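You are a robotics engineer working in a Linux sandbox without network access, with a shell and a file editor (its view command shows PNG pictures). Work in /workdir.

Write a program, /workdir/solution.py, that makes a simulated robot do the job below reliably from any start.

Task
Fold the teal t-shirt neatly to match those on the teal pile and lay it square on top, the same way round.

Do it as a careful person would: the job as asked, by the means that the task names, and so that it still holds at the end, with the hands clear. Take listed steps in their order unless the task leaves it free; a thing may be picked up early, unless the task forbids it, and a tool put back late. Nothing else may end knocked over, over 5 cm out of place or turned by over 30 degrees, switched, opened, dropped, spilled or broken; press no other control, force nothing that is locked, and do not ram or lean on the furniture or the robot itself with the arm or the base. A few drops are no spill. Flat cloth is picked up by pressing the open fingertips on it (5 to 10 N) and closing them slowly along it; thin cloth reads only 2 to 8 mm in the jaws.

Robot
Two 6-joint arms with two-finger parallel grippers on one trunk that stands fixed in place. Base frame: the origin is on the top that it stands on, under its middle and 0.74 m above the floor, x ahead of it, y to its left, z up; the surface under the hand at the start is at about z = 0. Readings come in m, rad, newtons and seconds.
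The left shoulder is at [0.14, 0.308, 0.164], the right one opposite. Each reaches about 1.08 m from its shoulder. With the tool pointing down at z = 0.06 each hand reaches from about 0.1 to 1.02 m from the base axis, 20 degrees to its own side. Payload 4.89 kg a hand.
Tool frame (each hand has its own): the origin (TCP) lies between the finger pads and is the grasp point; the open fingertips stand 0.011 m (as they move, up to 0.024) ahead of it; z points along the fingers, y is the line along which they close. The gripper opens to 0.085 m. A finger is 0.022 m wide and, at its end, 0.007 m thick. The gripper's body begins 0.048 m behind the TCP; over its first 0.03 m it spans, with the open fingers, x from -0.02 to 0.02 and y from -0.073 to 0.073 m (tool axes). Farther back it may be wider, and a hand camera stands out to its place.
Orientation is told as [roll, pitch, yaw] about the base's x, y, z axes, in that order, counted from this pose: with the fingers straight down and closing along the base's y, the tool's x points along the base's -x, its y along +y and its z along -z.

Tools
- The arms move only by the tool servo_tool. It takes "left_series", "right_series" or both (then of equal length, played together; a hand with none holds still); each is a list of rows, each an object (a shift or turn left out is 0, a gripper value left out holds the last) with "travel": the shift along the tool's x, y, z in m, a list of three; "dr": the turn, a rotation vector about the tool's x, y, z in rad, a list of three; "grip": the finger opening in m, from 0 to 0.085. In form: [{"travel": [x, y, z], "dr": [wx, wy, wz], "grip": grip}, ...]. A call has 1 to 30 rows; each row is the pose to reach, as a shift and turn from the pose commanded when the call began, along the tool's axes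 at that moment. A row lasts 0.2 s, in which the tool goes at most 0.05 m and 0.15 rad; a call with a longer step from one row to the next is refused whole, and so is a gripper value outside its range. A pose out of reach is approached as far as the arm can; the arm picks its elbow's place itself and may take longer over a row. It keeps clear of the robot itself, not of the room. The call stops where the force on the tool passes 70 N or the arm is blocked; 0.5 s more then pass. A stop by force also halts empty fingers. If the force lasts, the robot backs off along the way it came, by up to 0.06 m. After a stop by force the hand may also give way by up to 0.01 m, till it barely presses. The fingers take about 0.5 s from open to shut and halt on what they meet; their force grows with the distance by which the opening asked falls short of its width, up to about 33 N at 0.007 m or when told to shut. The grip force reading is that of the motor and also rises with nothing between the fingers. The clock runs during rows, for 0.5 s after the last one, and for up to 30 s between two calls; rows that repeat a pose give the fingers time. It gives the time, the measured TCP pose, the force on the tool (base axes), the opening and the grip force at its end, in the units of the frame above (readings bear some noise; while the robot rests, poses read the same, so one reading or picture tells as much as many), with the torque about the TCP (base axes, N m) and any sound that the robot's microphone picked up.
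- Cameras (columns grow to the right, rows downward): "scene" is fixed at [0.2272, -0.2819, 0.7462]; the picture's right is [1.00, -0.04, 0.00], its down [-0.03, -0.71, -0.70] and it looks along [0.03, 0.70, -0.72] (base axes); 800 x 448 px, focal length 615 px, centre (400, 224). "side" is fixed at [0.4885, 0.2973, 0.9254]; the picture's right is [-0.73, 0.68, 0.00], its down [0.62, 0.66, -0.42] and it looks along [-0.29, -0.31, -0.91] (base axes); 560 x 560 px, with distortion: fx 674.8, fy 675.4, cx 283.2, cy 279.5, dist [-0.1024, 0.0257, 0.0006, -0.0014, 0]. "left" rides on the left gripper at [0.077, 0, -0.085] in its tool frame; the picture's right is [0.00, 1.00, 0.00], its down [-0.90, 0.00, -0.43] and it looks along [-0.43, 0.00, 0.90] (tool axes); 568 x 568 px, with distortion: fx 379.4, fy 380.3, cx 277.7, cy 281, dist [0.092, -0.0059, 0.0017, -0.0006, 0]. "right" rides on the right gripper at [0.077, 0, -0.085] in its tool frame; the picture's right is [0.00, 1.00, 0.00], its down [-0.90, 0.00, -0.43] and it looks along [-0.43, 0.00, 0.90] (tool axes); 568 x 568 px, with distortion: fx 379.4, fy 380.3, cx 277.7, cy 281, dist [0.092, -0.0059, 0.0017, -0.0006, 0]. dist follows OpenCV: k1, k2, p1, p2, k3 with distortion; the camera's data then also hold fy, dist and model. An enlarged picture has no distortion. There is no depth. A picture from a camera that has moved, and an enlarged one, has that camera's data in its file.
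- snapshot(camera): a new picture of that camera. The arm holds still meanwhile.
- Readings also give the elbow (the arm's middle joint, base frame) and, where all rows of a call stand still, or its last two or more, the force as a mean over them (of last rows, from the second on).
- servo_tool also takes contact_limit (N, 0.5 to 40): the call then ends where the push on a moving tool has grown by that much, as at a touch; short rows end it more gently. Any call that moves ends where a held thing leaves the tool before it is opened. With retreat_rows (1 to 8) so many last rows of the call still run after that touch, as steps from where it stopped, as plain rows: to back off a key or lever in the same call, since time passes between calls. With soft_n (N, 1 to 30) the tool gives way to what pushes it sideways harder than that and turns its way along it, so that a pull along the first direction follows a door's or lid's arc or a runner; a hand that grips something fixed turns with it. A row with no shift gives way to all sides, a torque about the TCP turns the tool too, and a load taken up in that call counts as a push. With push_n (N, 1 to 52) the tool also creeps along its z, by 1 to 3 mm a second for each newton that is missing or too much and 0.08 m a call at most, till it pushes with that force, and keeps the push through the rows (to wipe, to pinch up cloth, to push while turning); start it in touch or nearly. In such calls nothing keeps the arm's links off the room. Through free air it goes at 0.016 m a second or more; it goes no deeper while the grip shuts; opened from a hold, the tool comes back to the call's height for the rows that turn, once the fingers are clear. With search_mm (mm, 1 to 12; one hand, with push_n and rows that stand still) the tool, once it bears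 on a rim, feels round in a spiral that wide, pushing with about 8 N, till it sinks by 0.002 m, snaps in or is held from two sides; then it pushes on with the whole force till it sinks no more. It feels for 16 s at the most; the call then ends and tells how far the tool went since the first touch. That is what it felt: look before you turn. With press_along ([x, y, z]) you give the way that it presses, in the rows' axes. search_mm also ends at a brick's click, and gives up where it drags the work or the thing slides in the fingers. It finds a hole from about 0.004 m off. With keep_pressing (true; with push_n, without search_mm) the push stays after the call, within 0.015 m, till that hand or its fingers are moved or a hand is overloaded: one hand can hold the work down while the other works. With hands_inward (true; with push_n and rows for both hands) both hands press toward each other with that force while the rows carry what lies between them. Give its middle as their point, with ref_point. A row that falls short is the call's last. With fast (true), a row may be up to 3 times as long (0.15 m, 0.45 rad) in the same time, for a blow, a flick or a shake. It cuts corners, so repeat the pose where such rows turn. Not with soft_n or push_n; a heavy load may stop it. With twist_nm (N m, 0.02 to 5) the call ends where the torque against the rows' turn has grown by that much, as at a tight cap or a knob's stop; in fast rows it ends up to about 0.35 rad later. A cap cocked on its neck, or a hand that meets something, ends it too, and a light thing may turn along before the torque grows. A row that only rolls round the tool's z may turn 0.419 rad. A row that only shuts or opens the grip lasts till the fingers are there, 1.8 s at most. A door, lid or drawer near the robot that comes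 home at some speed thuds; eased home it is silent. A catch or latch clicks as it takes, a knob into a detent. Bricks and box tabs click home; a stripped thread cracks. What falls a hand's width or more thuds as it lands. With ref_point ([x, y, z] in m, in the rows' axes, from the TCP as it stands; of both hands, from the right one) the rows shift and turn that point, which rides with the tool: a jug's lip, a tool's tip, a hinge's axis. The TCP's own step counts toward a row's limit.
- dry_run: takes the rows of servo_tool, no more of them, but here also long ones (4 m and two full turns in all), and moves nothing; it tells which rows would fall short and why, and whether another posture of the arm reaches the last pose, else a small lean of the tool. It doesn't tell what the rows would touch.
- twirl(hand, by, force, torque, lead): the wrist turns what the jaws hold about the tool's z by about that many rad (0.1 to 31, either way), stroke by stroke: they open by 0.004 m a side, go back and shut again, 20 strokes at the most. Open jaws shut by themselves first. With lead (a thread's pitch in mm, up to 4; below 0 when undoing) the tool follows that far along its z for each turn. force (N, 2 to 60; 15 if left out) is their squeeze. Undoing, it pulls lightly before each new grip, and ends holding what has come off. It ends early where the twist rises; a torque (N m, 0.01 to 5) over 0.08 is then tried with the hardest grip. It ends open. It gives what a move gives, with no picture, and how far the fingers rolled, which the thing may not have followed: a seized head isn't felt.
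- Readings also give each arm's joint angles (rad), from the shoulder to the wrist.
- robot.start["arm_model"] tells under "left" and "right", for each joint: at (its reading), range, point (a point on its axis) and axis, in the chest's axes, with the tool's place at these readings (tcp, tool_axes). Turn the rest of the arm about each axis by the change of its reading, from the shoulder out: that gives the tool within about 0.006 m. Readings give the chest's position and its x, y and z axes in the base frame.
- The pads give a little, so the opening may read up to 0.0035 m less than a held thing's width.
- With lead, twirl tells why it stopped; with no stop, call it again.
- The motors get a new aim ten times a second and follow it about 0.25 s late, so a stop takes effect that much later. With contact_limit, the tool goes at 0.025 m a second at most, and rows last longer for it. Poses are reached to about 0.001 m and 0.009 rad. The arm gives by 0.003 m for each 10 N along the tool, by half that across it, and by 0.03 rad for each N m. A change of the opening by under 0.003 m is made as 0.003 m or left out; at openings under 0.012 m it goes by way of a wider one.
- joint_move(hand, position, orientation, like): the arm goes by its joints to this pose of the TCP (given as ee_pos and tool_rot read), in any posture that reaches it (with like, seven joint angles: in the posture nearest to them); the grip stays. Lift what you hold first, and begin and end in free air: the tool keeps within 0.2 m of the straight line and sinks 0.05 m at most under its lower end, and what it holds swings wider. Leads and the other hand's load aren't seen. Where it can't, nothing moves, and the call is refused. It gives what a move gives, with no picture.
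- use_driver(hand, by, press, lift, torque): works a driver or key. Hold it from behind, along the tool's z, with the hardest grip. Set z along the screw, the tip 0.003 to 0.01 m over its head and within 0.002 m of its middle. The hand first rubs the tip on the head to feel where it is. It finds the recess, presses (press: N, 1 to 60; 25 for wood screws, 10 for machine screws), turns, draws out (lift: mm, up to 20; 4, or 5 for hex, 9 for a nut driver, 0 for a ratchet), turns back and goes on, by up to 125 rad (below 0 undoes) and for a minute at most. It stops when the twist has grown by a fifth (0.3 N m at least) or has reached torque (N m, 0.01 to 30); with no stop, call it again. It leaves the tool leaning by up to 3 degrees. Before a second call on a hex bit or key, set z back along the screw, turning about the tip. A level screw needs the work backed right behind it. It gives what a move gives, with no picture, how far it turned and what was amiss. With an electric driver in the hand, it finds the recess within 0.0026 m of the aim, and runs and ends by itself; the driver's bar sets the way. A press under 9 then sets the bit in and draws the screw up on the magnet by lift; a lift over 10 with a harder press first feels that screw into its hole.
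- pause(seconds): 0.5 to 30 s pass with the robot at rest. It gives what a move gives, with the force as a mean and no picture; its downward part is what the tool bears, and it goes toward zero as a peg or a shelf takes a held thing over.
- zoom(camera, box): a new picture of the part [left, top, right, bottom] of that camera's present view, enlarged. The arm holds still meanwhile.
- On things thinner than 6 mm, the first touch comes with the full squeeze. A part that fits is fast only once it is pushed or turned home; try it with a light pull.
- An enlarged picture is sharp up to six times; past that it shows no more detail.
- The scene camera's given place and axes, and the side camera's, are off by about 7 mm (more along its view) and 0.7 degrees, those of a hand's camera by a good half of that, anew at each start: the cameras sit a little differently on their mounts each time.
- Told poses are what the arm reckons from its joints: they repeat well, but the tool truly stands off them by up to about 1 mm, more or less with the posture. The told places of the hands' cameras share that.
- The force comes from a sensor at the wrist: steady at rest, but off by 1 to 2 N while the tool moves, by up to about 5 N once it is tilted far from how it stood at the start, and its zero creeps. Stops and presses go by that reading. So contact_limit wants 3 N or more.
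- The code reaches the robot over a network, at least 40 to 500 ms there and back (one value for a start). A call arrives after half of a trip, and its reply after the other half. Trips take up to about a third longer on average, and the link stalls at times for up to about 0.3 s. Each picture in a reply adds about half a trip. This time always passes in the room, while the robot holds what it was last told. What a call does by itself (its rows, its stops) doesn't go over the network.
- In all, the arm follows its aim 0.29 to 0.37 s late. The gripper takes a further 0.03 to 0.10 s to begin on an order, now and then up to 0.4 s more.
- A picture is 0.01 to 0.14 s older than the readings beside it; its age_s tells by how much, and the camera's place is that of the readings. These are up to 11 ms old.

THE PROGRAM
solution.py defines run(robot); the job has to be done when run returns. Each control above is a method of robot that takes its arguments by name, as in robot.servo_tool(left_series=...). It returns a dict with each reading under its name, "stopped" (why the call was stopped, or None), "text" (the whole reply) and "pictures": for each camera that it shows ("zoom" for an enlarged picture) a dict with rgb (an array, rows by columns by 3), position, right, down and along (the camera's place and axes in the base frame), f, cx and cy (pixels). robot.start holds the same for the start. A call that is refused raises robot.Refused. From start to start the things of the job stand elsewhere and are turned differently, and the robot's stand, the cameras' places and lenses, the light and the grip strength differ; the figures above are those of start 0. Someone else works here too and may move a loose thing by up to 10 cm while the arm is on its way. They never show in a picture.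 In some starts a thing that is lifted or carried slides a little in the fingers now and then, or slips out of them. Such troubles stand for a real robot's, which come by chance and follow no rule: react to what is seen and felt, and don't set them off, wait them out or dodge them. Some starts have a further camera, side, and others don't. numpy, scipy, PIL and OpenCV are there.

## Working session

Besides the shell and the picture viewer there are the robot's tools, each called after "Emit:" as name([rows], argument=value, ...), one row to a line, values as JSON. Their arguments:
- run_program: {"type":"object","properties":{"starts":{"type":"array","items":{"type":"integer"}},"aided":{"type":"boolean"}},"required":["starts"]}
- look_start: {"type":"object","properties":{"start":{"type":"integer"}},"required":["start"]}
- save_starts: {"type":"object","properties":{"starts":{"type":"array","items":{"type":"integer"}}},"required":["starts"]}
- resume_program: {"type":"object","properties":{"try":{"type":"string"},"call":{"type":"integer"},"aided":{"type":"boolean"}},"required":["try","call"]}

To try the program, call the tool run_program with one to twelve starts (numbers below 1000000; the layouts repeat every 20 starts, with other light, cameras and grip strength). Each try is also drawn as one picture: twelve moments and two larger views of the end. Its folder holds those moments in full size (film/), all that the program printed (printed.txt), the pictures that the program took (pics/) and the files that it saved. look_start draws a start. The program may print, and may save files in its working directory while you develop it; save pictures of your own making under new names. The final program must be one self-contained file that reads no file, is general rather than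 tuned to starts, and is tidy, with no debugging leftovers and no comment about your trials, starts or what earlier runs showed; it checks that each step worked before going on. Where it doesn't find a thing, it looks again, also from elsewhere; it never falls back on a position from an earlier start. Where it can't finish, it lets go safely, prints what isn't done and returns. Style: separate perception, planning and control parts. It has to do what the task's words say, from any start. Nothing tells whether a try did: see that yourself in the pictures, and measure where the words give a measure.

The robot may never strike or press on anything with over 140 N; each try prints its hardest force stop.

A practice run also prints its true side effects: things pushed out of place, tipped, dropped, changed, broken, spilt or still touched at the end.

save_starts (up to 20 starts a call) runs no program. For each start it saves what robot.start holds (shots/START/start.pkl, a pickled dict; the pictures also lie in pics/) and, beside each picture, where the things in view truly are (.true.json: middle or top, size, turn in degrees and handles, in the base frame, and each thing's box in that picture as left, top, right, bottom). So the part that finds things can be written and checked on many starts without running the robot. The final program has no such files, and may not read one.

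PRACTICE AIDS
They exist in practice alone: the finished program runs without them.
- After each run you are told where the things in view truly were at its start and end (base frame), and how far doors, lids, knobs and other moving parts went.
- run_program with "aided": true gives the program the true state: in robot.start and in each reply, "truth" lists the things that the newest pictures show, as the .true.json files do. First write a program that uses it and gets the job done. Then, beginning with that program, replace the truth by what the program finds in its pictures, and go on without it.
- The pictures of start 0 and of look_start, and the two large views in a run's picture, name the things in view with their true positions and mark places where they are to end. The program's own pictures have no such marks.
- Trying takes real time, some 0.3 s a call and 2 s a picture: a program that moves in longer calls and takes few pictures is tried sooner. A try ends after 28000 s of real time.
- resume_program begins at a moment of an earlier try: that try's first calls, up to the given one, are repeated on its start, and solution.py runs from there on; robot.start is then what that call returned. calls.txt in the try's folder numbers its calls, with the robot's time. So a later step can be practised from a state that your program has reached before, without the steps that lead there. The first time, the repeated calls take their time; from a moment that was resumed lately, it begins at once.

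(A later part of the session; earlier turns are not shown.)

```bash
cd /workdir; cat dev/src/planner.py; cat dev/exp7.py dev/common.py; cat solution.py
```

```text
from moves import *
import itertools


class Setback(Exception):
    """A step cannot be done, or did not go as planned."""


def note(*words):
    pass


class Planner:
    """Turns what was seen into plans that begin where the hands are."""

    CAMERA = np.array([0.077, 0.0, -0.096])
    CAMERA_AXES = np.array([[0.0, 1.0, 0.0], [-0.903, 0.0, -0.43], [-0.43, 0.0, 0.903]]).T
    LEFT_PARKS = [dict(at=(0.36, 0.62, 0.40), yaw=-1.3, pitch=-0.8), dict(at=(0.5, 0.47, 0.55), yaw=0, pitch=-0.5),
                  dict(at=(0.0, 0.85, 0.45), yaw=1.8, pitch=-0.3)]

    def __init__(self, cell, poses, can_follow):
        self.cell, self.poses, self.can_follow, self.wall, self.pile = cell, poses, can_follow, cell.wall, None

    def choose(self, build, *choices, enough=0.0, first=None):
        """The cheapest plan over all combinations of choices; one that costs less than enough ends the search."""
        def attempt(choice, ahead):
            return self.cell.plan(build(Moves(self.cell, self.poses, ahead), *choice)), choice

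        options = []
        for choice in itertools.product(*choices):
            options.append(attempt(choice, first))
            if options[-1][0].cost < enough:
                break
        chosen = min(options, key=lambda option: option[0].cost)[1]
        options += [attempt(chosen, h) for h in HANDS if h != first]
        options = sorted((option for option in options if option[0].margin > -0.012), key=lambda option: option[0].cost)
        for plan, chosen in options[:8]:
            note("plan", build.__name__, plan, chosen, self.cell)
            if plan.margin > 0.02 or self.can_follow(plan):
                return plan
        if not options or options[0][0].margin < 0:
            raise Setback("the arms have no room")
        return options[0][0]

    def yaws(self, grasps, turns):
        """For each grasp, one of the two yaws that make it."""
        return {h: self.cell.yaw_choices(h, grasp.anchor, grasp.angle)[turn] for (h, grasp), turn in zip(grasps.items(), turns)}

    # Where things go

    def free_from(self, x):
        """The least y at which cloth that lies beyond an x stays clear of the pile."""
        outline = self.pile.world(traced([*rectangle(FOLDED, 0.03), -FOLDED / 2 - 0.03]))
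        return outline[outline[:, X] > x, Y].max(initial=-0.3)

    def beside_pile(self, shirt, outline, margin):
        """Moves a placement to the left till an outline is clear of the pile."""
        while (np.abs(self.pile.local(shirt.world(traced(outline)))) < FOLDED / 2 + margin).all(1).any():
            shirt = Placement(shirt.origin + (0, 0.005), shirt.angle)
        return shirt

    def layout(self):
        """Where the shirt is to lie face down: its collar to the right and one crease near the wall."""
        return self.beside_pile(Placement((min(self.wall - 0.065, 0.62) - FOLDED[0] / 2, -0.12), np.pi / 2), HALF_SHIRT, 0.02)

    def diagonal(self):
        """Where the right hand is to lay its sleeve down when the shirt is doubled along a diagonal."""
        sleeve = np.array([min(self.wall - 0.05, 0.64), -0.2])
        shirt = Placement(sleeve + (-0.222, 0.114), 0.77)
        outline = np.vstack([mirrored(SLEEVE[:2]), COLLAR, SLEEVE])
        return sleeve + self.beside_pile(shirt, outline, 0.015).origin - shirt.origin

    # Looking

    def viewpoint(self, hand, region, other=None, yaws=(0, -0.35, 0.35, -0.7, 0.7), shift=(0, 0), lowest=0.51):
        """Goal from which a hand's camera best sees places on the table; other is the other hand's goal."""
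        middle = np.r_[(region.min(0) + region.max(0)) / 2, 0]
        grid = np.array(list(itertools.product(np.arange(-3, 4) * 0.04, np.arange(lowest, 0.72, 0.05),
                                               np.arange(-3, 7) * 0.1, yaws)))
        back, height, pitch, yaw = grid.T
        cameras = middle + np.c_[shift[X] - back, np.full_like(back, shift[Y]), height]
        axes = tool_axes(np.c_[0 * yaw, pitch, yaw])
        tips = np.c_[cameras - axes @ self.CAMERA, 0 * yaw, pitch, yaw, np.full_like(yaw, OPEN)]
        local = (np.c_[region, np.zeros(len(region))] - cameras[:, None]) @ (axes @ self.CAMERA_AXES)
        across, down = local[..., 0] / local[..., 2], local[..., 1] / local[..., 2]
        beyond = np.max([np.abs(across) - 0.66, -0.66 - down, down - 0.1, 0 * down], axis=(0, 2))
        room, ends = self.cell.margins(hand, tips_to_tcp(tips), np.zeros(len(tips)))
        if other is not None:
            others = self.cell.arms[HANDS[hand == LEFT]].solve(tips_to_tcp(np.array([other])))[2]
            room = np.minimum(room, np.minimum(self.cell.between(ends, others), self.cell.between(others, ends)))
        cost = 30 * beyond + 6 * (back / height) ** 2 + 2 * height + 0.3 * yaw ** 2 + 300 * np.maximum(0.03 - room, 0)
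        best = tips[cost.argmin()]
        return dict(at=best, firm=60, load=0)

    def look(self, shirt_region, pile_region, shift=(0, 0)):
        """The left camera goes over the shirt, the right one over the pile."""
        left = self.viewpoint(LEFT, shirt_region, shift=shift)
        goals = {LEFT: left, RIGHT: self.viewpoint(RIGHT, pile_region, left["at"])}

        def look(moves):
            return moves.travel(goals).to({})

        return self.choose(look)

    # Unfolding

    def trail(self, moves, y, yaw):
        """The right hand hangs the shirt at a y and trails its lowest corner onto the table."""
        x = min(self.wall - 0.2, 0.46)
        moves.to({RIGHT: dict(at=(x, y - 0.1, 0.45), yaw=(moves.at(RIGHT)[YAW] + yaw) / 2, pitch=-0.3),
                  LEFT: dict(at=(0.40, 0.66, 0.42), yaw=0, pitch=-0.2, firm=1)}, step=0.09, curved=True)
        moves.to({RIGHT: dict(at=(x, y, 0.62), yaw=yaw, pitch=-0.7)}, step=0.06).to({}, rows=2)
        moves.to({RIGHT: dict(at=(x, y - 0.12, 0.50))}, rows=4)
        view = self.viewpoint(LEFT, (x, y - 0.05) + rectangle((0.22, 0.3)), yaws=(-0.4,), lowest=0.41)
        return moves.to({RIGHT: dict(at=(x, y - 0.38, 0.36), pitch=-0.4), LEFT: view}, rows=7, step=0.08).to({})

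    def hang(self, tip, angle, surface=0.0):
        """The right hand picks the shirt up by a tip that points along a heading, and trails it."""
        across = angle + np.pi / 2
        grasp = Grasp(tip - TUNE["tip_in"] * direction(angle) - 0.025 * direction(across), across, *TUNE["A"], surface)

        def hang(moves, y, yaw, park):
            moves.surcharge = 60 * (0.3 - y) + 2 * abs(yaw - 1.5)
            moves.pinch({RIGHT: grasp}, {RIGHT: yaw}, {LEFT: {**park, "roll": 0, "firm": 1}}).pause_here()
            moves.to({RIGHT: dict(at=(*(moves.at(RIGHT)[:2] + (0.44, 0.1)) / 2, 0.2))}, step=0.07)
            return self.trail(moves, y, TUNE["turn"][0])

        return self.choose(hang, (0.28, 0.2, 0.12), self.cell.yaw_choices(RIGHT, tip, across), self.LEFT_PARKS, first=LEFT)

    def hang_again(self, yaw):
        def again(moves, y):
            moves.surcharge = 60 * (0.3 - y)
            return self.trail(moves, y, yaw)

        return self.choose(again, (0.28, 0.2, 0.12))

    def take_tail(self, tip, angle):
        """The left hand takes the trailing corner, and both hands hold the shirt up, still slack."""
        grasp, held = Grasp(tip - 0.03 * direction(angle), angle, *TUNE["B"]), tcp_to_tips(self.poses[RIGHT])
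        span = np.clip(np.hypot(np.linalg.norm(grasp.anchor - held[:2]), held[Z]), 0.3, 0.5)
        note("span", span)
        x, y = self.diagonal()

        def take(moves, yaw):
            moves.surcharge = 5 * abs(yaw - angle + np.pi / 2 + 0.5)
            moves.pinch({LEFT: grasp}, {LEFT: yaw}).to({LEFT: dict(z=0.12)}, step=0.06)
            return moves.to({LEFT: dict(at=(x - 0.25, y + span, 0.4), yaw=yaw + wrap(np.pi / 2 - angle), pitch=0),
                             RIGHT: dict(at=(x - 0.25, y, 0.4), pitch=-0.4, yaw=0.7)}, step=0.06)

        return self.choose(take, self.cell.yaw_choices(LEFT, tip, angle))

    def lay_diagonal(self):
        """Lays the taut shirt out, doubled along the line between the hands; the right one lets go and looks."""
        x, y = self.diagonal()

        def lay(moves):
            moves.to({h: dict(at=(x - 0.35, moves.at(h)[Y], 0.34), load=0.3) for h in HANDS}, rows=4).to({})
            moves.to({h: dict(at=(x, moves.at(h)[Y], 0.02), pitch=-0.2, load=0) for h in HANDS}, rows=10)
            moves.let_go([RIGHT], -np.pi / 2)
            region = np.array([(x, y), (x - 0.3, y + 0.08), (x - 0.38, y + 0.35), (x - 0.1, y + 0.45)])
            return moves.travel({RIGHT: self.viewpoint(RIGHT, region, moves.at(LEFT))}).to({})

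        return self.choose(lay)

    def put_down(self, hand):
        """One hand lays what it holds on the free part of the table, the held part to the left."""
        x, other = min(self.wall - 0.2, 0.46), HANDS[hand == LEFT]
        y = max(self.free_from(x - 0.12) + 0.08, 0.0)

        def down(moves, yaw, park):
            moves.to({other: dict(grip=OPEN, load=0)}, rows=2).travel({other: {**park, "roll": 0, "firm": 1}})
            moves.to({hand: dict(z=max(moves.at(hand)[Z], 0.3), roll=0, load=0, firm=1)}, step=0.06)
            moves.to({hand: dict(at=(x, y, 0.52), yaw=yaw, pitch=-0.4)}, step=0.06, curved=True).to({}, rows=2)
            moves.to({hand: dict(at=(x, y + 0.12, 0.16))}, step=0.06)
            moves.to({hand: dict(at=(x, y + 0.3, 0.016), pitch=0)}, rows=5)
            return moves.let_go([hand], np.pi / 2)

        parks = self.LEFT_PARKS if hand == RIGHT else [dict(at=(0.35, -0.45, 0.45), yaw=0, pitch=0)]
        return self.choose(down, (0.35, 0.0, 0.8), parks)

    def open_hands(self):
        def release(moves):
            moves.to({h: dict(grip=0.05) for h in HANDS}, rows=3)
            return moves.to({h: dict(z=max(moves.at(h)[Z], Moves.HOVER), roll=0) for h in HANDS})

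        return self.choose(release)

    # Folding

    def lay_and_fold_side(self, by_sleeve, by_hem, side):
        """Hangs the shirt by one side, lays it toward the wall and folds that side over.
        by_hem is None where the left hand already holds the hem corner."""
        sleeve, hem = np.array(TUNE["sleeve"]), np.array(HEM) - ((0.03, 0.02) if by_hem else (0.021, 0.021))
        anchors = {LEFT: hem, RIGHT: sleeve}
        shirts = {h: shirt for h, shirt in zip(HANDS, (by_hem, by_sleeve)) if shirt}
        outward = {LEFT: np.pi / 2, **{h: shirt.angle + side * np.pi / 2 for h, shirt in shirts.items()}}
        goal = self.layout()
        ends = {h: goal.world(anchors[h] * (-1, 1)) for h in HANDS}
        ends[LEFT][Y] += TUNE["spread"]
        lengths = {LEFT: hem[0] + HALF_WIDTH, RIGHT: sleeve[0] + TIP[0]}
        rise, top = sleeve[0] - hem[0], lengths[RIGHT] + TUNE["top"]
        heights = {LEFT: (top - rise + TUNE["tilt"], TUNE["bottom"]), RIGHT: (top, TUNE["bottom"] + rise)}
        crease = goal.origin[X] + TUNE["shift"] + FOLDED[0] / 2
        facing = np.pi if side > 0 else 0.0

        def lay(moves, skew, lag, *turns):
            moves.surcharge = 300 * (TUNE["drag"] - lag) + 30 * skew
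            grasps = {h: Grasp(shirt.world(anchors[h] * (side, 1)), outward[h] + (h == RIGHT) * side * skew, *TUNE["C"]) for h, shirt in shirts.items()}
            moves.pinch(grasps, self.yaws(grasps, turns), {LEFT: dict(roll=moves.lean(LEFT, -np.pi / 2, 0.4))})
            yaws = {h: moves.at(h)[YAW] + wrap(facing - outward[h]) for h in HANDS}
            starts = {h: np.r_[ends[h] - (lengths[h] + lag, TUNE["drift"]), heights[h][0]] for h in HANDS}
            moves.to({h: dict(z=0.08, pitch=0) for h in HANDS}, rows=2).pause_here()
            moves.to({h: dict(at=(0.38, starts[h][Y], starts[h][Z] - 0.1), yaw=yaws[h], roll=0) for h in HANDS}, step=0.07, turn=0.2)
            moves.to({h: dict(at=(0.34, *starts[h][1:] + (0, 0.02)), load=lengths[h]) for h in HANDS}, rows=3)
            moves.to({h: dict(at=starts[h] + (0.02, 0, 0.01)) for h in HANDS}, step=0.04)
            moves.to({h: dict(at=starts[h]) for h in HANDS}, rows=2).pause_here()
            moves.drag(ends, lengths, 0.0, heights, lag, leans=(0, TUNE["c_lean"]), drift=TUNE["drift"])
            flaps = {h: anchors[h][0] - FOLDED[0] / 2 - TUNE["bulge"] for h in HANDS}
            for share, arch in ((0.5, 0.9), (0.85, 0.55), (1, 0)):
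                moves.to({h: dict(at=(crease - share * flaps[h], ends[h][Y], 0.012 + arch * flaps[h])) for h in HANDS}, rows=2, step=0.06)
            return moves.to({}).pause_here().let_go(HANDS, np.pi)

        return self.choose(lay, (0, 0.5), (TUNE["drag"], 0.035, 0.015, 0.0), *[(0, 1)] * len(shirts), enough=30)

    def fold_near_side(self, shirt, crease):
        """Pulls the open side straight and folds it over, parallel to the far crease."""
        sleeve, hem = np.array(TUNE["sleeve"]), np.array(HEM) - (TUNE["side_in"], 0.02)
        anchors = {LEFT: shirt.hem.world(hem), RIGHT: shirt.sleeve.world(sleeve)}
        collar = crease.local(shirt.collar.origin)
        width = 0.8 * FOLDED[0] + 0.4 * collar[0]
        straight = {h: crease.local(anchors[h]) for h in HANDS}
        flat = np.array([collar[0], straight[LEFT][1] - hem[1]]) + sleeve
        straight[RIGHT] += TUNE["unpleat"] * (flat - straight[RIGHT]) - (0, TUNE["extra"])
        note("unpleat", flat - crease.local(anchors[RIGHT]), "width", width)
        ends = {h: crease.world((2 * width - straight[h][0] + TUNE["bulge"], straight[h][1])) for h in HANDS}
        outward = crease.angle + np.pi / 2
        grasps = {h: Grasp(anchors[h], outward, *TUNE["D"]) for h in HANDS}

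        def fold(moves, lean, *turns):
            moves.surcharge = 50 * (0.45 - lean)
            moves.pinch(grasps, self.yaws(grasps, turns))
            moves.to({h: dict(at=(*crease.world(straight[h]), 0.02)) for h in HANDS}, step=0.015)
            return moves.fold(ends, outward, 0.014, 7, lean).to({}).pause_here().let_go(HANDS, outward + np.pi)

        return self.choose(fold, (0.45, 0.25, 0.1), (0, 1), (0, 1))

    def fold_hem(self, box, size, corners):
        """Folds the hem up to just short of the collar; corners are the hem's, in the box's axes."""
        anchors = [corner - (np.sign(corner[0]) * TUNE["hem_u"], TUNE["hem_in"]) for corner in corners]

        def fold(moves, skew, lean, order, *turns):
            moves.surcharge = 50 * (0.45 - lean) + 40 * skew
            places = dict(zip(HANDS, anchors[::order]))
            grasps = {h: Grasp(box.world(places[h]), box.angle + (h == RIGHT) * skew * np.sign(places[h][0]), *TUNE["E"]) for h in HANDS}
            moves.pinch(grasps, self.yaws(grasps, turns))
            ends = {h: box.world((places[h][0] + np.sign(places[h][0]) * TUNE["hem_spread"], TUNE["hem_short"] + TUNE["hem_in"] - 0.03 - size[1] / 2)) for h in HANDS}
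            return moves.fold(ends, box.angle, 0.022, 12, lean).to({}).pause_here().let_go(HANDS, box.angle + np.pi)

        return self.choose(fold, (0, 0.4, 0.8), (0.45, 0.2), (1, -1), (0, 1), (0, 1), enough=35)

    def lay_on_pile(self, box, size, edge, face_up=False, surface=0.0):
        """Takes the packet by its collar end, which lies edge from its middle, and lays it face up on the pile."""
        pile, outward, forward = self.pile, box.angle + np.pi, wrap(self.pile.angle + np.pi)
        flip = 1 if face_up else -1
        turn = wrap((forward if face_up else pile.angle) - outward)
        length = size[1] / 2 + edge - TUNE["corner_in"]
        top = length + 0.015

        def lay(moves, late, leans, *turns):
            moves.surcharge, moves.steadiness = 2000 * late + 40 * abs(leans[0] - leans[1]), TUNE["steady"]
            anchors = {h: np.array([side * flip * TUNE["corner_u"], TUNE["corner_in"] - edge]) for h, side in zip(HANDS, (-1, 1))}
            grasps = {h: Grasp(box.world(anchors[h]), outward, *TUNE["F"], surface) for h in HANDS}
            yaws = self.yaws(grasps, turns)
            moves.pinch(grasps, yaws)
            apart = {h: anchors[h] + (np.sign(anchors[h][0]) * TUNE["apart"], 0) for h in HANDS}
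            for z in np.array([0.25, 0.5, 0.75, 1.0]) * (top + 0.02):
                moves.to({h: dict(at=(*box.world(apart[h] + (0, 0.8 * sag(z, length))), surface + z), roll=0) for h in HANDS}, rows=2)
            moves.pause_here(lifted=True)
            ends = {h: pile.world(apart[h] * (flip, 1) - (0, TUNE["ahead"])) for h in HANDS}
            first = np.mean([moves.at(h)[:2] for h in HANDS], 0)
            last = np.mean([ends[h] for h in HANDS], 0) - (length - late) * direction(forward)
            bend = (first + last) / 2 + (0.1, 0)
            for share in np.linspace(0, 1, 15)[1:]:
                eased = (1 - np.cos(np.pi * share)) / 2
                middle = (1 - eased) ** 2 * first + 2 * eased * (1 - eased) * bend + eased ** 2 * last
                turned = turn * min(1.25 * eased, 1)
                frame = Placement(middle, box.angle + turned)
                moves.to({h: dict(at=(*frame.world((apart[h][0], 0)), PILE_HEIGHT + top + 0.02 * np.sin(np.pi * share)),
                                  yaw=yaws[h] + turned, load=length,
                                  roll=moves.lean(h, pile.angle - turn + turned, leans[0] * eased, yaws[h] + turned)) for h in HANDS}, step=0.08)
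            moves.to({}).pause_here()
            moves.drag(ends, dict.fromkeys(HANDS, length), forward, dict.fromkeys(HANDS, (top, TUNE["low"])), -late,
                       PILE_HEIGHT, -np.array(leans), 9)
            return moves.to({}).pause_here().let_go(HANDS, forward)

        return self.choose(lay, TUNE["late"] + np.array([0, 0.015, 0.03, 0.045]), [(0.4, 0.45), (0.7, 0.45), (0.4, 0.15)], (1, 0), (1, 0), enough=120)
from common import *
SD=dict(D=(0.04,0.002,8),side_in=0.02); LD=dict(D=(0.05,0.004,0)); 
SE=dict(E=(0.04,0.005,0),hem_in=0.02); PE=dict(E=(0.04,0.004,6),hem_in=0.02)
T=dict(tilt=0.05,spread=0.01)
V={0:{}, 1:{**T,**SD,**SE}, 2:{**T,**LD,**PE,'F':(0.073,0.007,12)}, 4:{**T,'drift':0.05,**SE,'corner_u':0.085},
   6:{**T,'drag':0.09,**SD,'F':(0.073,0.005,8)}, 7:{**T,'bottom':0.08,'c_lean':0.6,**PE,**SD}, 8:{'tilt':0.09,'spread':0.012,**LD,**SE,'apart':0.005},
   9:{'drift':0.05,'spread':0.01,**SD,**PE,'corner_u':0.085,'corner_in':0.048,'F':(0.066,0.007,10),'hem_short':0.055}, 13:{**T,'sleeve':(0.225,0.108),**SE,'low':0.022},
   14:{**T,'sleeve':(0.24,0.14),**SD,**SE,'corner_u':0.07,'apart':0.005}, 3:{**T,**SD,**SE}, 5:{**T,**SD}}
def run(robot):
    j,s=begin(robot,lambda k:{'setbacks':0,'tmax':135,**V.get(k,{})})
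    guarded(j,j.work)
"""dev scaffolding: logging notes, resumed jobs"""
import sys,time,traceback,pickle,os
sys.path[:0]=['/workdir/dev','/workdir/dev/src']
import job,moves,planner,numpy as np
from job import *
from spy import Spy,log
from dbg import explain
BASE=dict(moves.TUNE); J=[None]; SET=[0]
class Abort(Exception): pass
def note(*w):
    if w[0]=='plan':
        _,name,plan,choice,cell=w
        if name!='look' or plan.margin<0.015: log('  plan',name,'cost %.0f margin %.3f'%(plan.cost,plan.margin),[c if not isinstance(c,(float,np.floating)) else round(float(c),3) for c in choice if not isinstance(c,dict)],'cpu %.1f'%time.process_time())
        if plan.margin<0.003: explain(cell,plan,0.003,log)
    elif w[0]=='piece':
        if moves.TUNE['spy']:
            for h in HANDS: J[0].view(h,'spy'+h[0])
    else: log('  #',*w)
    if w[0]=='SETBACK':
        SET[0]+=1
        if SET[0]>moves.TUNE.get('setbacks',2): raise Abort('too many setbacks')
    if J[0].robot.t>moves.TUNE.get('tmax',210): raise Abort('out of time')
job.note=planner.note=note
def begin(robot,var,resumed=False):
    s=Spy(robot); v=var(s.k) if callable(var) else var.get(s.k,{}); moves.TUNE.update(BASE); moves.TUNE.update(v); SET[0]=0; log('start',s.k,v,time.strftime('%H:%M:%S'))
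    if resumed:
        st=pickle.load(open(f'/workdir/shots/{s.k%20}/start.pkl','rb')); s.start={**st,**{a:b for a,b in robot.start.items() if a!='pictures'}}
    j=J[0]=job.Job(s)
    if getattr(robot,'fake',None) is True: robot.job=j; moves.TUNE.update(setbacks=0,watch=False)
    log('wall',j.planner.wall); return j,s
def guarded(j,f):
    try: log('DONE',f())
    except (job.Setback,Abort) as e:
        log('ABORT',e); print('abort',e)
        for h in job.HANDS: j.view(h,'fail')
    except Exception: log(traceback.format_exc()); print('crash')
import sys
sys.path.insert(0,'/workdir/dev')
from exp7 import run
```

```bash
cd /workdir; cat dev/cloth/sim.py dev/cloth/layc.py; ls dev/cloth
```

```text
"""small explicit cloth model (single sheet, no self-collision) for trying hang geometries"""
import sys; sys.path[:0]=['/workdir/dev','/workdir/dev/src']
import numpy as np, cv2, scipy.sparse as sp
from scipy.spatial import Delaunay
from shapes import HALF_SHIRT
POLY=np.vstack([HALF_SHIRT,HALF_SHIRT[-2:0:-1]*(-1,1)])
def mesh(h=0.022):
    B=[]
    for a,b in zip(POLY,np.roll(POLY,-1,0)):
        n=max(1,round(np.linalg.norm(b-a)/h)); B+=[a+(b-a)*i/n for i in range(n)]
    c=(POLY*1000).astype(np.float32); P=list(B)
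    for j,d in enumerate(np.arange(0.47-h*.866,0,-h*.866)):
        for u in np.arange(-15,16)*h+(j%2)*h/2:
            if cv2.pointPolygonTest(c,(u*1000,d*1000),True)>0.6*h*1000: P.append((u,d))
    P=np.array(P); T=Delaunay(P).simplices
    T=np.array([t for t in T if cv2.pointPolygonTest(c,tuple(map(float,P[t].mean(0)*1000)),True)>2])
    return P,T,len(B)
class Cloth:
    def __init__(s,bend=0.02,mu=0.5,strain=0.02,h=0.022,drag=2.0):
        P,T,s.nb=mesh(h); s.P,s.T,s.mu,s.drag=P,T,mu,drag; n=len(P)
        cr=lambda a,b:a[...,0]*b[...,1]-a[...,1]*b[...,0]
        A=np.abs(cr(P[T[:,1]]-P[T[:,0]],P[T[:,2]]-P[T[:,0]]))/2; m=np.bincount(T.ravel(),np.repeat(A/3,3),n); s.m=np.maximum(m,0.45*np.median(m))
        E={}
        for ti,t in enumerate(T):
            for i in range(3): E.setdefault(tuple(sorted((t[i],t[(i+1)%3]))),[]).append((t[(i+2)%3],ti))
        e=np.array(list(E)); s.l0=np.linalg.norm(P[e[:,0]]-P[e[:,1]],axis=1); k=len(e)
        s.B=sp.csr_matrix((np.r_[np.ones(k),-np.ones(k)],(np.r_[np.arange(k),np.arange(k)],np.r_[e[:,0],e[:,1]])),(k,n)).astype(np.float32)
        s.k=9.81*0.5/strain*0.87
        def cot(a,b): return a@b/abs(cr(a,b))
        R,C,V=[],[],[]; r=0
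        for (i,j),o in E.items():
            if len(o)==2:
                (a,ta),(b,tb)=o; e0=P[j]-P[i]; c1,c2,c3,c4=cot(e0,P[a]-P[i]),cot(e0,P[b]-P[i]),cot(-e0,P[a]-P[j]),cot(-e0,P[b]-P[j])
                R+=[r]*4; C+=[i,j,a,b]; V+=list(np.array([c3+c4,c1+c2,-c1-c3,-c2-c4])*np.sqrt(1/(A[ta]+A[tb]))); r+=1
        K=sp.csr_matrix((V,(R,C)),(r,n)); Mi=sp.diags(1/s.m)
        s.Q=(Mi@K.T@K*9.81*bend**3).tocsr().astype(np.float32); s.Bt=(Mi@s.B.T*s.k).tocsr().astype(np.float32); s.l0=s.l0.astype(np.float32)
        s.dt=0.5*h/np.sqrt(s.k*2.6)
    def run(s,x,v,pins,paths,row=0.2):
        """x,v: (n,3,batch); pins: index lists (p,batch); paths: (rows+1,p,3,batch)"""
        n,_,b=x.shape; steps=int(row/s.dt)+1; dt=np.float32(row/steps); bi=np.arange(b); paths=paths.astype(np.float32)
        for r in range(len(paths)-1):
            pv=((paths[r+1]-paths[r])/row).transpose(0,2,1)
            for _ in range(steps):
                y=(x+0.7*dt*v).reshape(n,-1); d=(s.B@y).reshape(-1,3,b); l=np.sqrt((d*d).sum(1)); d*=(1-s.l0[:,None]/l)[:,None]
                v-=dt*((s.Bt@d.reshape(-1,3*b)+s.Q@y).reshape(n,3,b)+s.drag*v); v[:,2]-=dt*9.81
                push=np.maximum(-x[:,2]/dt-v[:,2],0); v[:,2]+=push
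                v[:,:2]*=np.maximum(1-s.mu*push/(np.sqrt(v[:,0]**2+v[:,1]**2)+1e-9),0)[:,None]
                v[pins,:,bi]=pv; x+=dt*v
    def nearest(s,p): return np.linalg.norm(s.P-p,axis=1).argmin()
    def misfit(s,x,sel):
        a=s.P[sel]*(-1,1); a=np.c_[-a[:,0],a[:,1]]; b=x[sel,:2]; a=a-a.mean(0); bm=b.mean(0); b=b-bm
        t=np.arctan2((a[:,0]*b[:,1]-a[:,1]*b[:,0]).sum(),(a*b).sum()); R=np.array([[np.cos(t),np.sin(t)],[-np.sin(t),np.cos(t)]])
        return np.linalg.norm(a@R-b,axis=1),t,bm-s.P[sel].mean(0)@R
    def draw(s,x,label='',view='top',W=270):
        im=np.full((W,W,3),215,np.uint8); sc=W/0.66
        if view=='top': uv=np.c_[(0.56-x[:,1])*sc,(0.30-x[:,0])*sc]; dep=x[:,2]+1e-3*s.P[:,0]; L=np.array([.35,.35,.87])
        elif view=='front': uv=np.c_[(0.56-x[:,1])*sc,(0.64-x[:,2])*sc]; dep=-x[:,0]; L=np.array([.87,.35,.35])
        else: uv=np.c_[(x[:,0]-x[:,0].mean()+0.33)*sc,(0.64-x[:,2])*sc]; dep=-x[:,1]; L=np.array([.35,.87,.35])
        N=np.cross(x[s.T[:,1]]-x[s.T[:,0]],x[s.T[:,2]]-x[s.T[:,0]]); N/=np.linalg.norm(N,axis=1)[:,None]+1e-12; sh=N@L
        for t in np.argsort(dep[s.T].mean(1)):
            c=np.array((140,150,40) if sh[t]>0 else (110,110,150))*(0.25+abs(sh[t]))
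            cv2.fillConvexPoly(im,np.int32(uv[s.T[t]]*8),c.tolist(),shift=3)
        for i,l in enumerate(label.split('\n')): cv2.putText(im,l,(2,11+11*i),0,0.34,(0,0,200),1)
        return im
def sheet(ims,n,f='/workdir/dev/v.png'):
    ims=[np.pad(i,((0,1),(0,1),(0,0))) for i in ims]; ims+=[ims[0]*0]*(-len(ims)%n)
    cv2.imwrite(f,np.vstack([np.hstack(ims[i:i+n]) for i in range(0,len(ims),n)]))
def sag(height,length,f=0.6):
    if height>=length: return length
    lifted=np.sqrt((1+f**2)*height**2+2*f*height*length)-f*height; sc=f*(length-lifted)
    return lifted-sc*np.arcsinh(lifted/sc)
from sim import *
import time
D=dict(sleeve=(0.24,0.118),hem=(0.152,0.449),spread=0.,lead=0.,tilt=0.,lag=0.055,mu=0.6,top=0.03,drift=0.,bottom=0.12,side=1,shift=0.0,spread0=None,rows=11,back=0.,seed=0,slant=0.,outer=None)
def lay(c,variants,fold=True):
    """x = u, y = d in the flat shirt"""
    X,pins,paths=[],[],[]
    for v in variants:
        p={**D,**v}; ids=[c.nearest(p['hem']),c.nearest(p['sleeve'])]; A=c.P[ids].copy(); out=c.nearest(p['outer'] or p['sleeve']); pins.append(ids+[out])
        L=A[:,0]+(0.177,0.273)+(0,p['lead']); top=A[1,0]+0.273+p['top']; rise=A[1,0]-A[0,0]
        H=np.array([[top-rise+p['tilt'],p['bottom']],[top+p['lead'],p['bottom']+rise+p['lead']]]); ends=A+[[0,p['spread']],[p['lead'],0]]
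        s0=p['spread'] if p['spread0'] is None else p['spread0']
        def at(share):
            z=H[:,1]+(H[:,0]-H[:,1])*(1-share)**1.3; x=ends[:,0]-[sag(a,b,p['mu']) for a,b in zip(z,L)]-p['lag']*(1-share)
            x[0]-=p['back']*(1-share)
            return np.c_[x,ends[:,1]-p['drift']*max(1-share/0.4,0)+np.array([(s0-p['spread'])*(1-share),0])+p['slant']*(share-1),z]
        st=at(0); st[:,0]=ends[:,0]-L-p['lag']-(p['back'],0)
        x=np.c_[np.full(len(c.P),st[1,0]),c.P[:,1]-A[1,1]+st[1,1],c.P[:,0]-A[1,0]+st[1,2]]
        rng=np.random.default_rng(p['seed']); x[:,0]+=p['side']*3*np.maximum(0.13-c.P[:,1],0)**2*(c.P[:,0]<0.2)+0.004*np.sin(c.P@rng.normal(size=2)*15+rng.uniform(0,6))
        x[:,0]-=2*np.maximum(c.P[:,0]-A[1,0],0)**2
        R=list(np.linspace(x[ids],st,4))+[st]*6+[at(s) for s in np.linspace(0,1,14)[1:]]
        crease=0.104+p['shift']; fl=ends[:,0]-0.104-0.008
        if fold:
            for share,arch in ((0.5,0.9),(0.85,0.55),(1,0)): R+=list(np.linspace(R[-1],np.c_[crease-share*fl,ends[:,1],0.008+arch*fl],4)[1:])
        R+=[R[-1]]*2; R=np.array(R); R=np.concatenate([R,R[:,1:]-(0.004*(out!=ids[1]),0,0)],1); R[:3,2]=np.linspace(x[out],R[3,2],4)[:3]; X.append(x); paths.append(R)
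    x=np.stack(X,-1).astype(np.float32); v=np.zeros_like(x); pins=np.array(pins).T; paths=np.stack(paths,-1)
    c.run(x,v,pins,paths[:10]); hung=x.copy(); c.run(x,v,pins,paths[9:])
    return hung,x
def score(c,x):
    core=np.abs(c.P[:,0])<0.09; e,t,o=c.misfit(x,core); e2=c.misfit(x,c.P[:,0]<0.09)[0]
    return np.sqrt((e**2).mean())*1000,np.sqrt((e2**2).mean())*1000,np.degrees(t),o[0]*1000
def show(c,V,n=6,hang=True):
    t=time.time(); hung,x=lay(c,V); ims=[]
    for i,v in enumerate(V):
        l=str(v).replace("'",'').replace(' ','')[1:-1]; l='\n'.join(l[j:j+44] for j in range(0,len(l),44))+'\ncore %.1f all %.1f turn %.0f x %.0f'%score(c,x[...,i])
        ims.append(c.draw(x[...,i],l))
    if hang: ims+=[c.draw(hung[...,i],view='front') for i in range(len(V))]
    print(time.time()-t); return ims
if __name__=='__main__':
    ims=[]
    V=[dict(sleeve=(0.225,0.11),spread=-0.015,lead=0.02,side=s) for s in(1,-1)]+[dict(tilt=0.05,spread=0.01,top=0.06,shift=0.015,side=s) for s in(1,-1)]+[dict(mu=0.35,lag=0.04,side=s) for s in(1,-1)]
    for b in(0.018,0.028):
        c=Cloth(bend=b); print(len(c.P),c.dt); ims+=show(c,V)
    sheet(ims,6)
layc.py
sim.py
t1.py
t2.py
```

```bash
cd /workdir; cat dev/fake.py dev/spy.py dev/allfake.sh dev/tops2.py dev/tops4.py dev/piled.py
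```

```text
"""kinematic stand-in for the robot with drawn pictures of an ideal shirt"""
import sys,os,pickle,json,glob,numpy as np,cv2
sys.path[:0]=['/workdir/dev','/workdir/dev/src']
from shapes import *
from motion import tcp_to_tips
class Refused(Exception): pass
PILES={0:(0.231,-0.193,-65),1:(0.285,-0.275,-70),2:(0.359,-0.25,-118),3:(0.276,-0.252,-80),4:(0.31,-0.231,-91),5:(0.302,-0.407,-94),6:(0.297,-0.156,-64),7:(0.317,-0.326,-72),8:(0.22,-0.18,-93),9:(0.318,-0.351,-117),10:(0.216,-0.146,-84),11:(0.292,-0.238,-99),12:(0.34,-0.42,-95),13:(0.281,-0.236,-66),14:(0.304,-0.284,-109),15:(0.185,-0.202,-68),16:(0.3,-0.27,-90),17:(0.22,-0.141,-107),18:(0.422,-0.403,-62),19:(0.267,-0.168,-83)}
class Fake:
    Refused=Refused; fake=True
    def __init__(s,k):
        s.k=k; s.start=pickle.load(open(f'/workdir/shots/{k}/start.pkl','rb')); s.t=0
        s.p={h:np.array(s.start[h+'_ee_pos']) for h in HANDS}; s.R={h:tool_axes(s.start[h+'_tool_rot']) for h in HANDS}; s.o={h:.085 for h in HANDS}
        s.heap=None
        for f in glob.glob(f'/workdir/shots/{k}/pics/*.true.json'):
            for t in json.load(open(f))['things']:
                if t['name']=='teal t-shirt': s.heap=t
        s.released={}
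    def servo_tool(s,left_series=None,right_series=None,fast=False,**k):
        for h,rows in(('left',left_series),('right',right_series)):
            if rows is None: continue
            assert len(rows)<=30; n=len(rows); p0,R0=s.p[h],s.R[h]
            for r in rows[:12 if 'contact_limit' in k else None]:
                p=p0+R0@r['travel']; R=R0@Rotation.from_rotvec(r['dr']).as_matrix(); m=3 if fast else 1
                assert np.linalg.norm(p-s.p[h])<=0.05*m and Rotation.from_matrix(s.R[h].T@R).magnitude()<=0.15*m
                if s.o[h]==0 and r.get('grip',0)>0: s.released[h]=s.p[h]+0.024*s.R[h][:,2]
                s.p[h],s.R[h]=p,R; s.o[h]=r.get('grip',s.o[h])
        s.t+=0.2*n+0.8
        r={'stopped':'contact' if 'contact_limit' in k else None,'text':'','time':round(s.t,1)}
        for h in HANDS:
            r[h+'_ee_pos']=s.p[h].tolist(); r[h+'_tool_rot']=Rotation.from_matrix(s.R[h]@TOOL_DOWN).as_euler('xyz').tolist()
            r[h+'_opening']=max(0.004,round(s.o[h],3)); r[h+'_contact_force']=[0,0,0]
        return r
    def dry_run(s,**k): return {'text':'every row is in reach'}
    def shape(s):
        tips={h:(s.p[h]+0.024*s.R[h][:,2])[:2] for h in HANDS}; t=s.tag; w=FOLDED[0]/2
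        if t in('shirt0','aside') or not s.job.planner.pile:
            if s.heap: c,S=np.array(s.heap['centre'][:2]),np.array(s.heap['own_corners'][3][:2])
            else: c,S=np.array([.3,.15]),np.array([.25,.29])
            a=heading(S-c); return [c+(np.linalg.norm(S-c)+0.013 if i==0 else 0.09)*direction(a+i*np.pi/6) for i in range(12)]
        if t=='tail': return tips['right']+np.array([[.01,.40],[.07,.3],[.08,.1],[-.08,.1],[-.06,.32]])
        if t=='diag':
            S1,H2=s.released['right'][:2],tips['left']; a=heading(H2-S1)-np.arctan2(.17+.26,.45-.125)
            P=Placement(S1+(-0.222,0.114),0.77)
            return P.world([(-.273,.112),(-.163,.045)]+COLLAR+SLEEVE+FLANK[:2])
        if t in('pile','piled'): return [(9,9),(9.1,9),(9,9.1)]
        g=s.job.planner.layout() if not hasattr(s,'g') else s.g; s.g=g
        if t=='shirt1': return g.world([(-w,.028)]+COLLAR+SLEEVE+FLANK[:2]+[(-w,LENGTH)])
        L=LENGTH if t=='shirt2' else 0.24
        return g.world([(-w,.02),(-.058,0),(.058,0),(w,.02),(w,L),(-w,L)])
    def snapshot(s,camera):
        p=dict(s.start['pictures'][camera]); R=s.R[camera]
        p.update(position=s.p[camera]+R@(.077,0,-.085),right=R@(0,1,0),down=R@(-.903,0,-.43),along=R@(-.43,0,.903)); im=np.zeros((568,568,3),np.uint8); im[:]=(170,160,130); p['rgb']=im
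        v=View(p)
        def draw(poly,z,col): poly=traced(list(poly)+[poly[0]]); cv2.fillPoly(im,[np.int32(v.project(np.c_[poly,np.full(len(poly),z)])*16)],col,shift=4)
        x,y,a=PILES[s.k]; P=Placement((x,y),np.radians(a-90))
        draw(P.world(rectangle((.2,.232))),.035,(30,110,105)); draw(P.world(rectangle((.08,.05))+(0,.07)),.035,(200,200,190))
        if s.tag not in('pile','piled'): draw(np.array(s.shape()),.005,(30,110,105))
        return {'pictures':{camera:p}}
PILES.update({12:(0.341,-0.41,-103),16:(0.285,-0.274,-64)})
if __name__=='__main__':
    import importlib; m=importlib.import_module(sys.argv[1])
    for k in map(int,sys.argv[2:]):
        os.system(f'rm -rf /tmp/f_start{k}'); os.makedirs(f'/tmp/f_start{k}'); os.chdir(f'/tmp/f_start{k}'); m.run(Fake(k))
"""development wrapper round the robot: logs calls to log.txt, keeps the truth, pickles pictures"""
import time,os,pickle,numpy as np
def log(*w):
    with open('log.txt','a') as f: print(*[np.round(x,3).tolist() if isinstance(x,(np.ndarray,float,np.floating)) else x for x in w],file=f)
class Spy:
    def __init__(s,robot):
        s.r=robot; s.start=robot.start; s.Refused=robot.Refused; s.n=0; s.t=robot.start.get('time',0); s.truth=robot.start.get('truth'); s.tag='pic'
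        s.k=int(os.getcwd().split('start')[-1].split('_')[0]); s.last=robot.start
    def shirt(s):
        for t in s.truth or []:
            if t['name']=='teal t-shirt': return t
    def __getattr__(s,name):
        def f(**k):
            t=time.time(); s.n+=1
            if getattr(s.r,'fake',None) is True: s.r.tag=s.tag
            r=getattr(s.r,name)(**k)
            if r.get('truth'): s.truth=r['truth']
            msg=f"[{s.n} {name[:5]}] {time.time()-t:.0f}s"
            if 'left_ee_pos' in r:
                n=len(k.get('left_series') or k.get('right_series') or [])
                msg+=f" n{n} sim {r['time']-s.t:.1f} t={r['time']} "+' '.join(f"{h[0]} {np.round(r[h+'_ee_pos'],3).tolist()} {np.round(r[h+'_tool_rot'],1).tolist()} F{r[h+'_contact_force']} o{r[h+'_opening']}" for h in('left','right')).replace(', ',',')
                s.t=r['time']; s.last=r
                if r['stopped']: msg+='\n     !! STOP '+r['stopped'][:160]
                for l in r['text'].split('\n'):
                    if 'out of reach' in l or 'sound' in l or 'heard' in l: msg+='\n     !! '+l[:200]
            if name=='dry_run': msg+=' '+r['text'][:200].replace('\n',' | ')
            for c,p in r.get('pictures',{}).items():
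                pickle.dump({'pic':p,'truth':r.get('truth'),'reading':{a:b for a,b in s.last.items() if a not in('pictures',)}},open(f'{s.n:03d}_{s.tag}.pkl','wb')); msg+=f' {s.tag}'
                sh=s.shirt()
                if sh and r.get('truth'): msg+=' '+str({a:b for a,b in sh.items() if a not in('name','box','corners')}).replace(', ',',').replace("'",'')
            log(msg)
            return r
        return f
#!/bin/bash
# allfake.sh module starts...
m=$1; shift; cd /workdir/dev
printf "%s\n" "$@" | OMP_NUM_THREADS=1 xargs -P2 -n1 python fake.py $m >/dev/null
for k in "$@"; do echo "== $k $(grep -E '^  plan' /tmp/f_start$k/log.txt | awk '$6<0.012 || $2=="hang" || $4>60 {printf "%s:%s/%s", $2,$4,$6; for(i=7;i<=NF-2;i++) printf "%s",$i; printf " "}') $(tail -1 /tmp/f_start$k/log.txt | cut -c1-80)"; grep why /tmp/f_start$k/log.txt | cut -c7-190 | head -${WHY:-4}; done
import sys; sys.path[:0]=['/workdir/dev']
from tops import *
montage([topimg(f,0.0016,(0.1,-0.2),(0.7,0.5)) for f in sys.argv[2:]],int(sys.argv[1]))
import sys; sys.path[:0]=['/workdir/dev']
from tops import *
def crop(f):
    d=pickle.load(open(f,'rb')); c=[s for s in d['truth'] if s['name']=='teal t-shirt'][0]['centre']
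    return topimg(f,0.001,(c[0]-0.15,c[1]-0.17),(c[0]+0.15,c[1]+0.17),0.012)
montage([crop(f) for f in sys.argv[2:]],int(sys.argv[1]))
"""piled.py N files: top-down view in the true pile's frame (collar up), with its outline and +-2.5 cm"""
import sys,pickle,cv2,numpy as np,re,os
sys.path[:0]=['/workdir/dev','/workdir/dev/src']
from shapes import *
from tops import montage
from fake import PILES
PILES.update({12:(0.341,-0.41,-103),16:(0.285,-0.274,-64)})
def img(f,z=0.055,c=0.0009):
    d=pickle.load(open(f,'rb')); k=int(re.search(r'start(\d+)',f).group(1)); x,y,a=PILES[k%20]
    for t in d['truth'] or []:
        if t['name'].startswith('folded') and t['centre'][2]>0.02: x,y,a=*t['centre'][:2],t['yaw']
    P=Placement((x,y),np.radians(a-90)); u,dd=np.meshgrid(np.arange(-.16,.16,c),np.arange(-.175,.175,c))
    W=P.world(np.stack([u,dd],-1)); px=View(d['pic']).project(np.dstack([W,np.full_like(u,z)])).astype(np.float32)
    im=cv2.remap(d['pic']['rgb'],px[...,0],px[...,1],cv2.INTER_CUBIC); I=lambda p:(int((p[0]+.16)/c),int((p[1]+.175)/c))
    cv2.rectangle(im,I((-.1075,-.122)),I((.1075,.122)),(255,255,0),1)
    lab=f.replace('runs/','').replace('start','s').replace('.pkl','')
    for s in d['truth'] or []:
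        if s['name']=='teal t-shirt':
            for q in s['own_corners']+[s['neck'],s['centre']]: cv2.circle(im,I(P.local(q[:2])),3,(255,0,0),1)
            lab+=' z%.3f'%s['top_z']
    cv2.putText(im,lab,(3,14),0,0.45,(255,0,0),1); return im
if __name__=='__main__': montage([img(f) for f in sys.argv[2:]],int(sys.argv[1]))
```

```bash
cd /workdir; ls runs/009_start13 runs/009_start13/film runs/006_start0 runs/007_start18 | head -120; cat dev/show.py dev/tops.py; tail -25 runs/009_start13/log.txt | cut -c1-260
```

```text
runs/006_start0:
001_pile.pkl
002_strip.pkl
008_packet.pkl
010_spyl.pkl
011_spyr.pkl
013_spyl.pkl
014_spyr.pkl
016_spyl.pkl
017_spyr.pkl
019_spyl.pkl
020_spyr.pkl
022_spyl.pkl
023_spyr.pkl
025_spyl.pkl
026_spyr.pkl
028_spyl.pkl
029_spyr.pkl
031_piled.pkl
calls.txt
film
film.png
log.txt
pics
printed.txt
solution.py

runs/007_start18:
001_pile.pkl
002_strip.pkl
010_packet.pkl
012_spyl.pkl
013_spyr.pkl
015_spyl.pkl
016_spyr.pkl
018_spyl.pkl
019_spyr.pkl
021_spyl.pkl
022_spyr.pkl
024_spyl.pkl
025_spyr.pkl
027_spyl.pkl
028_spyr.pkl
030_spyl.pkl
031_spyr.pkl
033_spyl.pkl
034_spyr.pkl
036_spyl.pkl
037_spyr.pkl
039_piled.pkl
calls.txt
film
film.png
log.txt
pics
printed.txt
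solution.py

runs/009_start13:
002_pile.pkl
003_shirt0.pkl
005_aside.pkl
007_near.pkl
011_tail.pkl
019_diag.pkl
021_near.pkl
029_pile.pkl
030_shirt1.pkl
032_near.pkl
033_near.pkl
039_pile.pkl
040_shirt2.pkl
043_near.pkl
044_near.pkl
049_pile.pkl
050_shirt3.pkl
053_near.pkl
054_near.pkl
058_lifted.pkl
059_lifted.pkl
064_piled.pkl
calls.txt
film
film.png
log.txt
pics
printed.txt
solution.py

runs/009_start13/film:
00_0s.png
01_23s.png
02_29s.png
03_44s.png
04_51s.png
05_62s.png
06_71s.png
07_89s.png
08_99s.png
09_112s.png
10_119s.png
11_126s.png
import sys,pickle,cv2,numpy as np,glob,os
def upright(p):
    im=p['rgb']; r,d=p['right'],p['down']
    if abs(p['along'][2])<0.8 and d[2]>0.3: im=im[::-1,::-1]
    return np.ascontiguousarray(im)
def load(f):
    if f.endswith('.pkl'): return upright(pickle.load(open(f,'rb'))['pic'])
    return cv2.imread(f)[...,::-1].copy()
if __name__=='__main__':
    h=int(sys.argv[1]); n=int(sys.argv[2]); ims=[]
    for f in sys.argv[3:]:
        im=load(f); im=cv2.resize(im,(int(im.shape[1]*h/im.shape[0]),h),interpolation=cv2.INTER_AREA)
        cv2.putText(im,f.replace('runs/','').replace('start','s').replace('.pkl','').replace('.png',''),(3,14),0,0.45,(255,0,0),1); ims.append(im)
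    rows=[np.hstack(ims[i:i+n]) for i in range(0,len(ims),n)]; W=max(r.shape[1] for r in rows)
    cv2.imwrite('/workdir/dev/v.png',np.vstack([np.pad(r,((0,0),(0,W-r.shape[1]),(0,0))) for r in rows])[...,::-1])
"""top-down montage: tops.py N scale files...  (x up, y left)"""
import sys,pickle,cv2,numpy as np
sys.path.insert(0,'/workdir/dev/src')
from vision import *
def topimg(f,cell=0.0015,low=(0.08,-0.3),high=(0.76,0.65),z=0.006):
    d=pickle.load(open(f,'rb')); t=TopMap(View(d['pic']),z,low,high,cell); im=t.rgb.copy()
    for x in np.arange(-0.1,0.9,0.1):
        for y in np.arange(-0.8,0.9,0.1):
            i=t.index((x,y)); cv2.drawMarker(im,(int(i[1]),int(i[0])),(255,255,0) if abs(y)>0.01 else (255,0,255),cv2.MARKER_CROSS,5)
    for s in d['truth'] or []:
        if s['name']=='teal t-shirt':
            for c in s['own_corners']+[s['neck']]:
                i=t.index(c[:2]); cv2.circle(im,(int(i[1]),int(i[0])),3,(255,0,0),1)
    im=np.ascontiguousarray(im[::-1,::-1]); cv2.putText(im,f.replace('runs/','').replace('start','s').replace('.pkl',''),(3,14),0,0.45,(255,0,0),1)
    return im
def montage(ims,n):
    H=max(i.shape[0] for i in ims); ims=[np.pad(i,((0,H-i.shape[0]),(0,2),(0,0))) for i in ims]
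    rows=[np.hstack(ims[i:i+n]) for i in range(0,len(ims),n)]; W=max(r.shape[1] for r in rows)
    cv2.imwrite('/workdir/dev/v.png',np.vstack([np.pad(r,((0,2),(0,W-r.shape[1]),(0,0))) for r in rows])[...,::-1])
if __name__=='__main__':
    montage([topimg(f,float(sys.argv[2])/1000) for f in sys.argv[3:]],int(sys.argv[1]))
[46 servo] 182s n24 sim 5.6 t=98.8 l [0.539,-0.069,0.041] [0.4,0.0,-0.2] F[0.2,0.2,2.1] o0.0015 r [0.391,-0.046,0.043] [0.4,-0.6,-0.2] F[-1.0,-0.1,1.8] o0.002
[47 servo] 75s n7 sim 2.2 t=101.0 l [0.533,-0.111,0.098] [0.0,0.0,-0.2] F[-0.3,0.2,0.2] o0.0396 r [0.386,-0.088,0.1] [-0.0,-0.5,-0.2] F[-0.1,1.1,1.4] o0.04
[48 servo] 3s n8 sim 2.5 t=103.5 l [0.55,0.019,0.41] [-0.0,0.2,-0.0] F[0.0,0.4,0.2] o0.0853 r [0.335,-0.212,0.412] [-0.0,0.2,0.3] F[0.1,0.4,-1.0] o0.0848
[49 snaps] 3s pile {centre: [0.483,0.04,0.014],top_z: 0.053,own_corners: [[0.42,-0.056,0.016],[0.506,-0.048,0.025],[0.472,-0.016,0.011],[0.532,0.001,0.019]],lies_open: 0.28,neck: [0.464,-0.077,0.002]}
  # pile [0.278, -0.234] -68.199 0.885
[50 snaps] 2s shirt3 {centre: [0.483,0.04,0.014],top_z: 0.053,own_corners: [[0.42,-0.056,0.016],[0.506,-0.048,0.025],[0.472,-0.016,0.011],[0.532,0.001,0.019]],lies_open: 0.28,neck: [0.464,-0.077,0.002]}
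  # box 3 [0.486, 0.03] 1.463 0.907 [0.222, 0.252] True
  plan lay cost 79 margin 0.006 [0.0, (0.4, 0.45), 1, 1] cpu 14.1
[51 dry_r] 1s every row is in reach
[52 servo] 3s n6 sim 2.9 t=106.4 l [0.393,-0.051,0.128] [0.1,-0.3,-0.1] F[-0.1,-0.1,1.2] o0.0732 r [0.557,-0.069,0.127] [0.1,0.2,-0.1] F[0.5,-0.2,-0.6] o0.0736
[53 snaps] 2s near {centre: [0.483,0.04,0.014],top_z: 0.053,own_corners: [[0.42,-0.056,0.016],[0.506,-0.048,0.025],[0.472,-0.016,0.011],[0.532,0.001,0.019]],lies_open: 0.28,neck: [0.464,-0.077,0.002]}
  # mismatch left 0.062
[54 snaps] 2s near {centre: [0.483,0.04,0.014],top_z: 0.053,own_corners: [[0.42,-0.056,0.016],[0.506,-0.048,0.025],[0.472,-0.016,0.011],[0.532,0.001,0.019]],lies_open: 0.28,neck: [0.464,-0.077,0.002]}
  # mismatch right 0.0
[55 servo] 32s n4 sim 1.8 t=108.2 l [0.394,-0.05,0.022] [0.1,-0.3,-0.1] F[-0.5,0.1,3.4] o0.0732 r [0.556,-0.07,0.022] [0.1,0.2,-0.1] F[0.5,0.1,0.0] o0.0736
[56 servo] 207s n11 sim 3.7 t=111.9 l [0.394,-0.022,0.032] [0.3,-0.3,-0.1] F[0.3,-2.2,6.6] o0.0076 r [0.562,-0.04,0.028] [0.3,0.2,-0.1] F[0.3,-1.8,2.3] o0.0048
[57 servo] 121s n10 sim 2.8 t=114.7 l [0.41,0.13,0.236] [0.0,-0.3,-0.1] F[0.1,-1.0,-0.4] o0.0071 r [0.577,0.112,0.237] [-0.0,0.1,-0.1] F[0.3,0.3,-0.7] o0.0048
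[58 snaps] 5s lifted {centre: [0.492,0.129,0.134],top_z: 0.247,own_corners: [[0.436,0.125,0.242],[0.52,0.112,0.216],[0.483,0.113,0.168],[0.544,0.125,0.166]],lies_open: 0.1,neck: [0.474,0.098,0.225]}
[59 snaps] 7s lifted {centre: [0.492,0.124,0.134],top_z: 0.248,own_corners: [[0.436,0.125,0.242],[0.52,0.112,0.216],[0.483,0.111,0.168],[0.543,0.123,0.166]],lies_open: 0.1,neck: [0.474,0.099,0.226]}
[60 servo] 234s n15 sim 4.0 t=118.7 l [0.145,-0.194,0.254] [-0.4,-0.3,-1.2] F[0.5,0.2,-0.9] o0.0071 r [0.208,-0.35,0.256] [-0.4,0.1,-1.2] F[0.8,0.4,-2.1] o0.0048
[61 servo] 133s n10 sim 2.8 t=121.5 l [0.307,-0.128,0.082] [-0.4,-0.3,-1.2] F[-0.1,0.3,0.0] o0.0071 r [0.37,-0.288,0.085] [-0.5,0.2,-1.2] F[0.7,-0.3,-1.8] o0.0048
[62 servo] 102s n7 sim 2.2 t=123.7 l [0.348,-0.116,0.138] [0.0,-0.1,-1.2] F[-0.2,0.3,-0.4] o0.0405 r [0.411,-0.276,0.143] [-0.0,0.4,-1.2] F[0.4,-0.2,-1.2] o0.0396
[63 servo] 4s n6 sim 2.1 t=125.8 l [0.545,0.031,0.41] [0.0,0.2,0.0] F[-0.2,0.5,0.0] o0.0848 r [0.334,-0.213,0.413] [-0.0,0.2,0.4] F[0.5,0.2,-0.4] o0.0853
[64 snaps] 4s piled {centre: [0.266,-0.234,0.058],top_z: 0.092,own_corners: [[0.335,-0.145,0.061],[0.345,-0.232,0.059],[0.286,-0.22,0.051],[0.301,-0.266,0.052]],lies_open: 0.26,neck: [0.339,-0.186,0.059]}
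DONE True
```

```bash
cd /workdir; python dev/show.py 500 3 runs/009_start13/050_shirt3.pkl runs/009_start13/058_lifted.pkl runs/009_start13/064_piled.pkl runs/009_start13/film/11_126s.png runs/006_start0/031_piled.pkl runs/007_start18/039_piled.pkl; cp dev/v.png dev/m0.png; python dev/piled.py 3 runs/009_start13/064_piled.pkl runs/006_start0/031_piled.pkl runs/007_start18/039_piled.pkl
```

```text
(no output)
```

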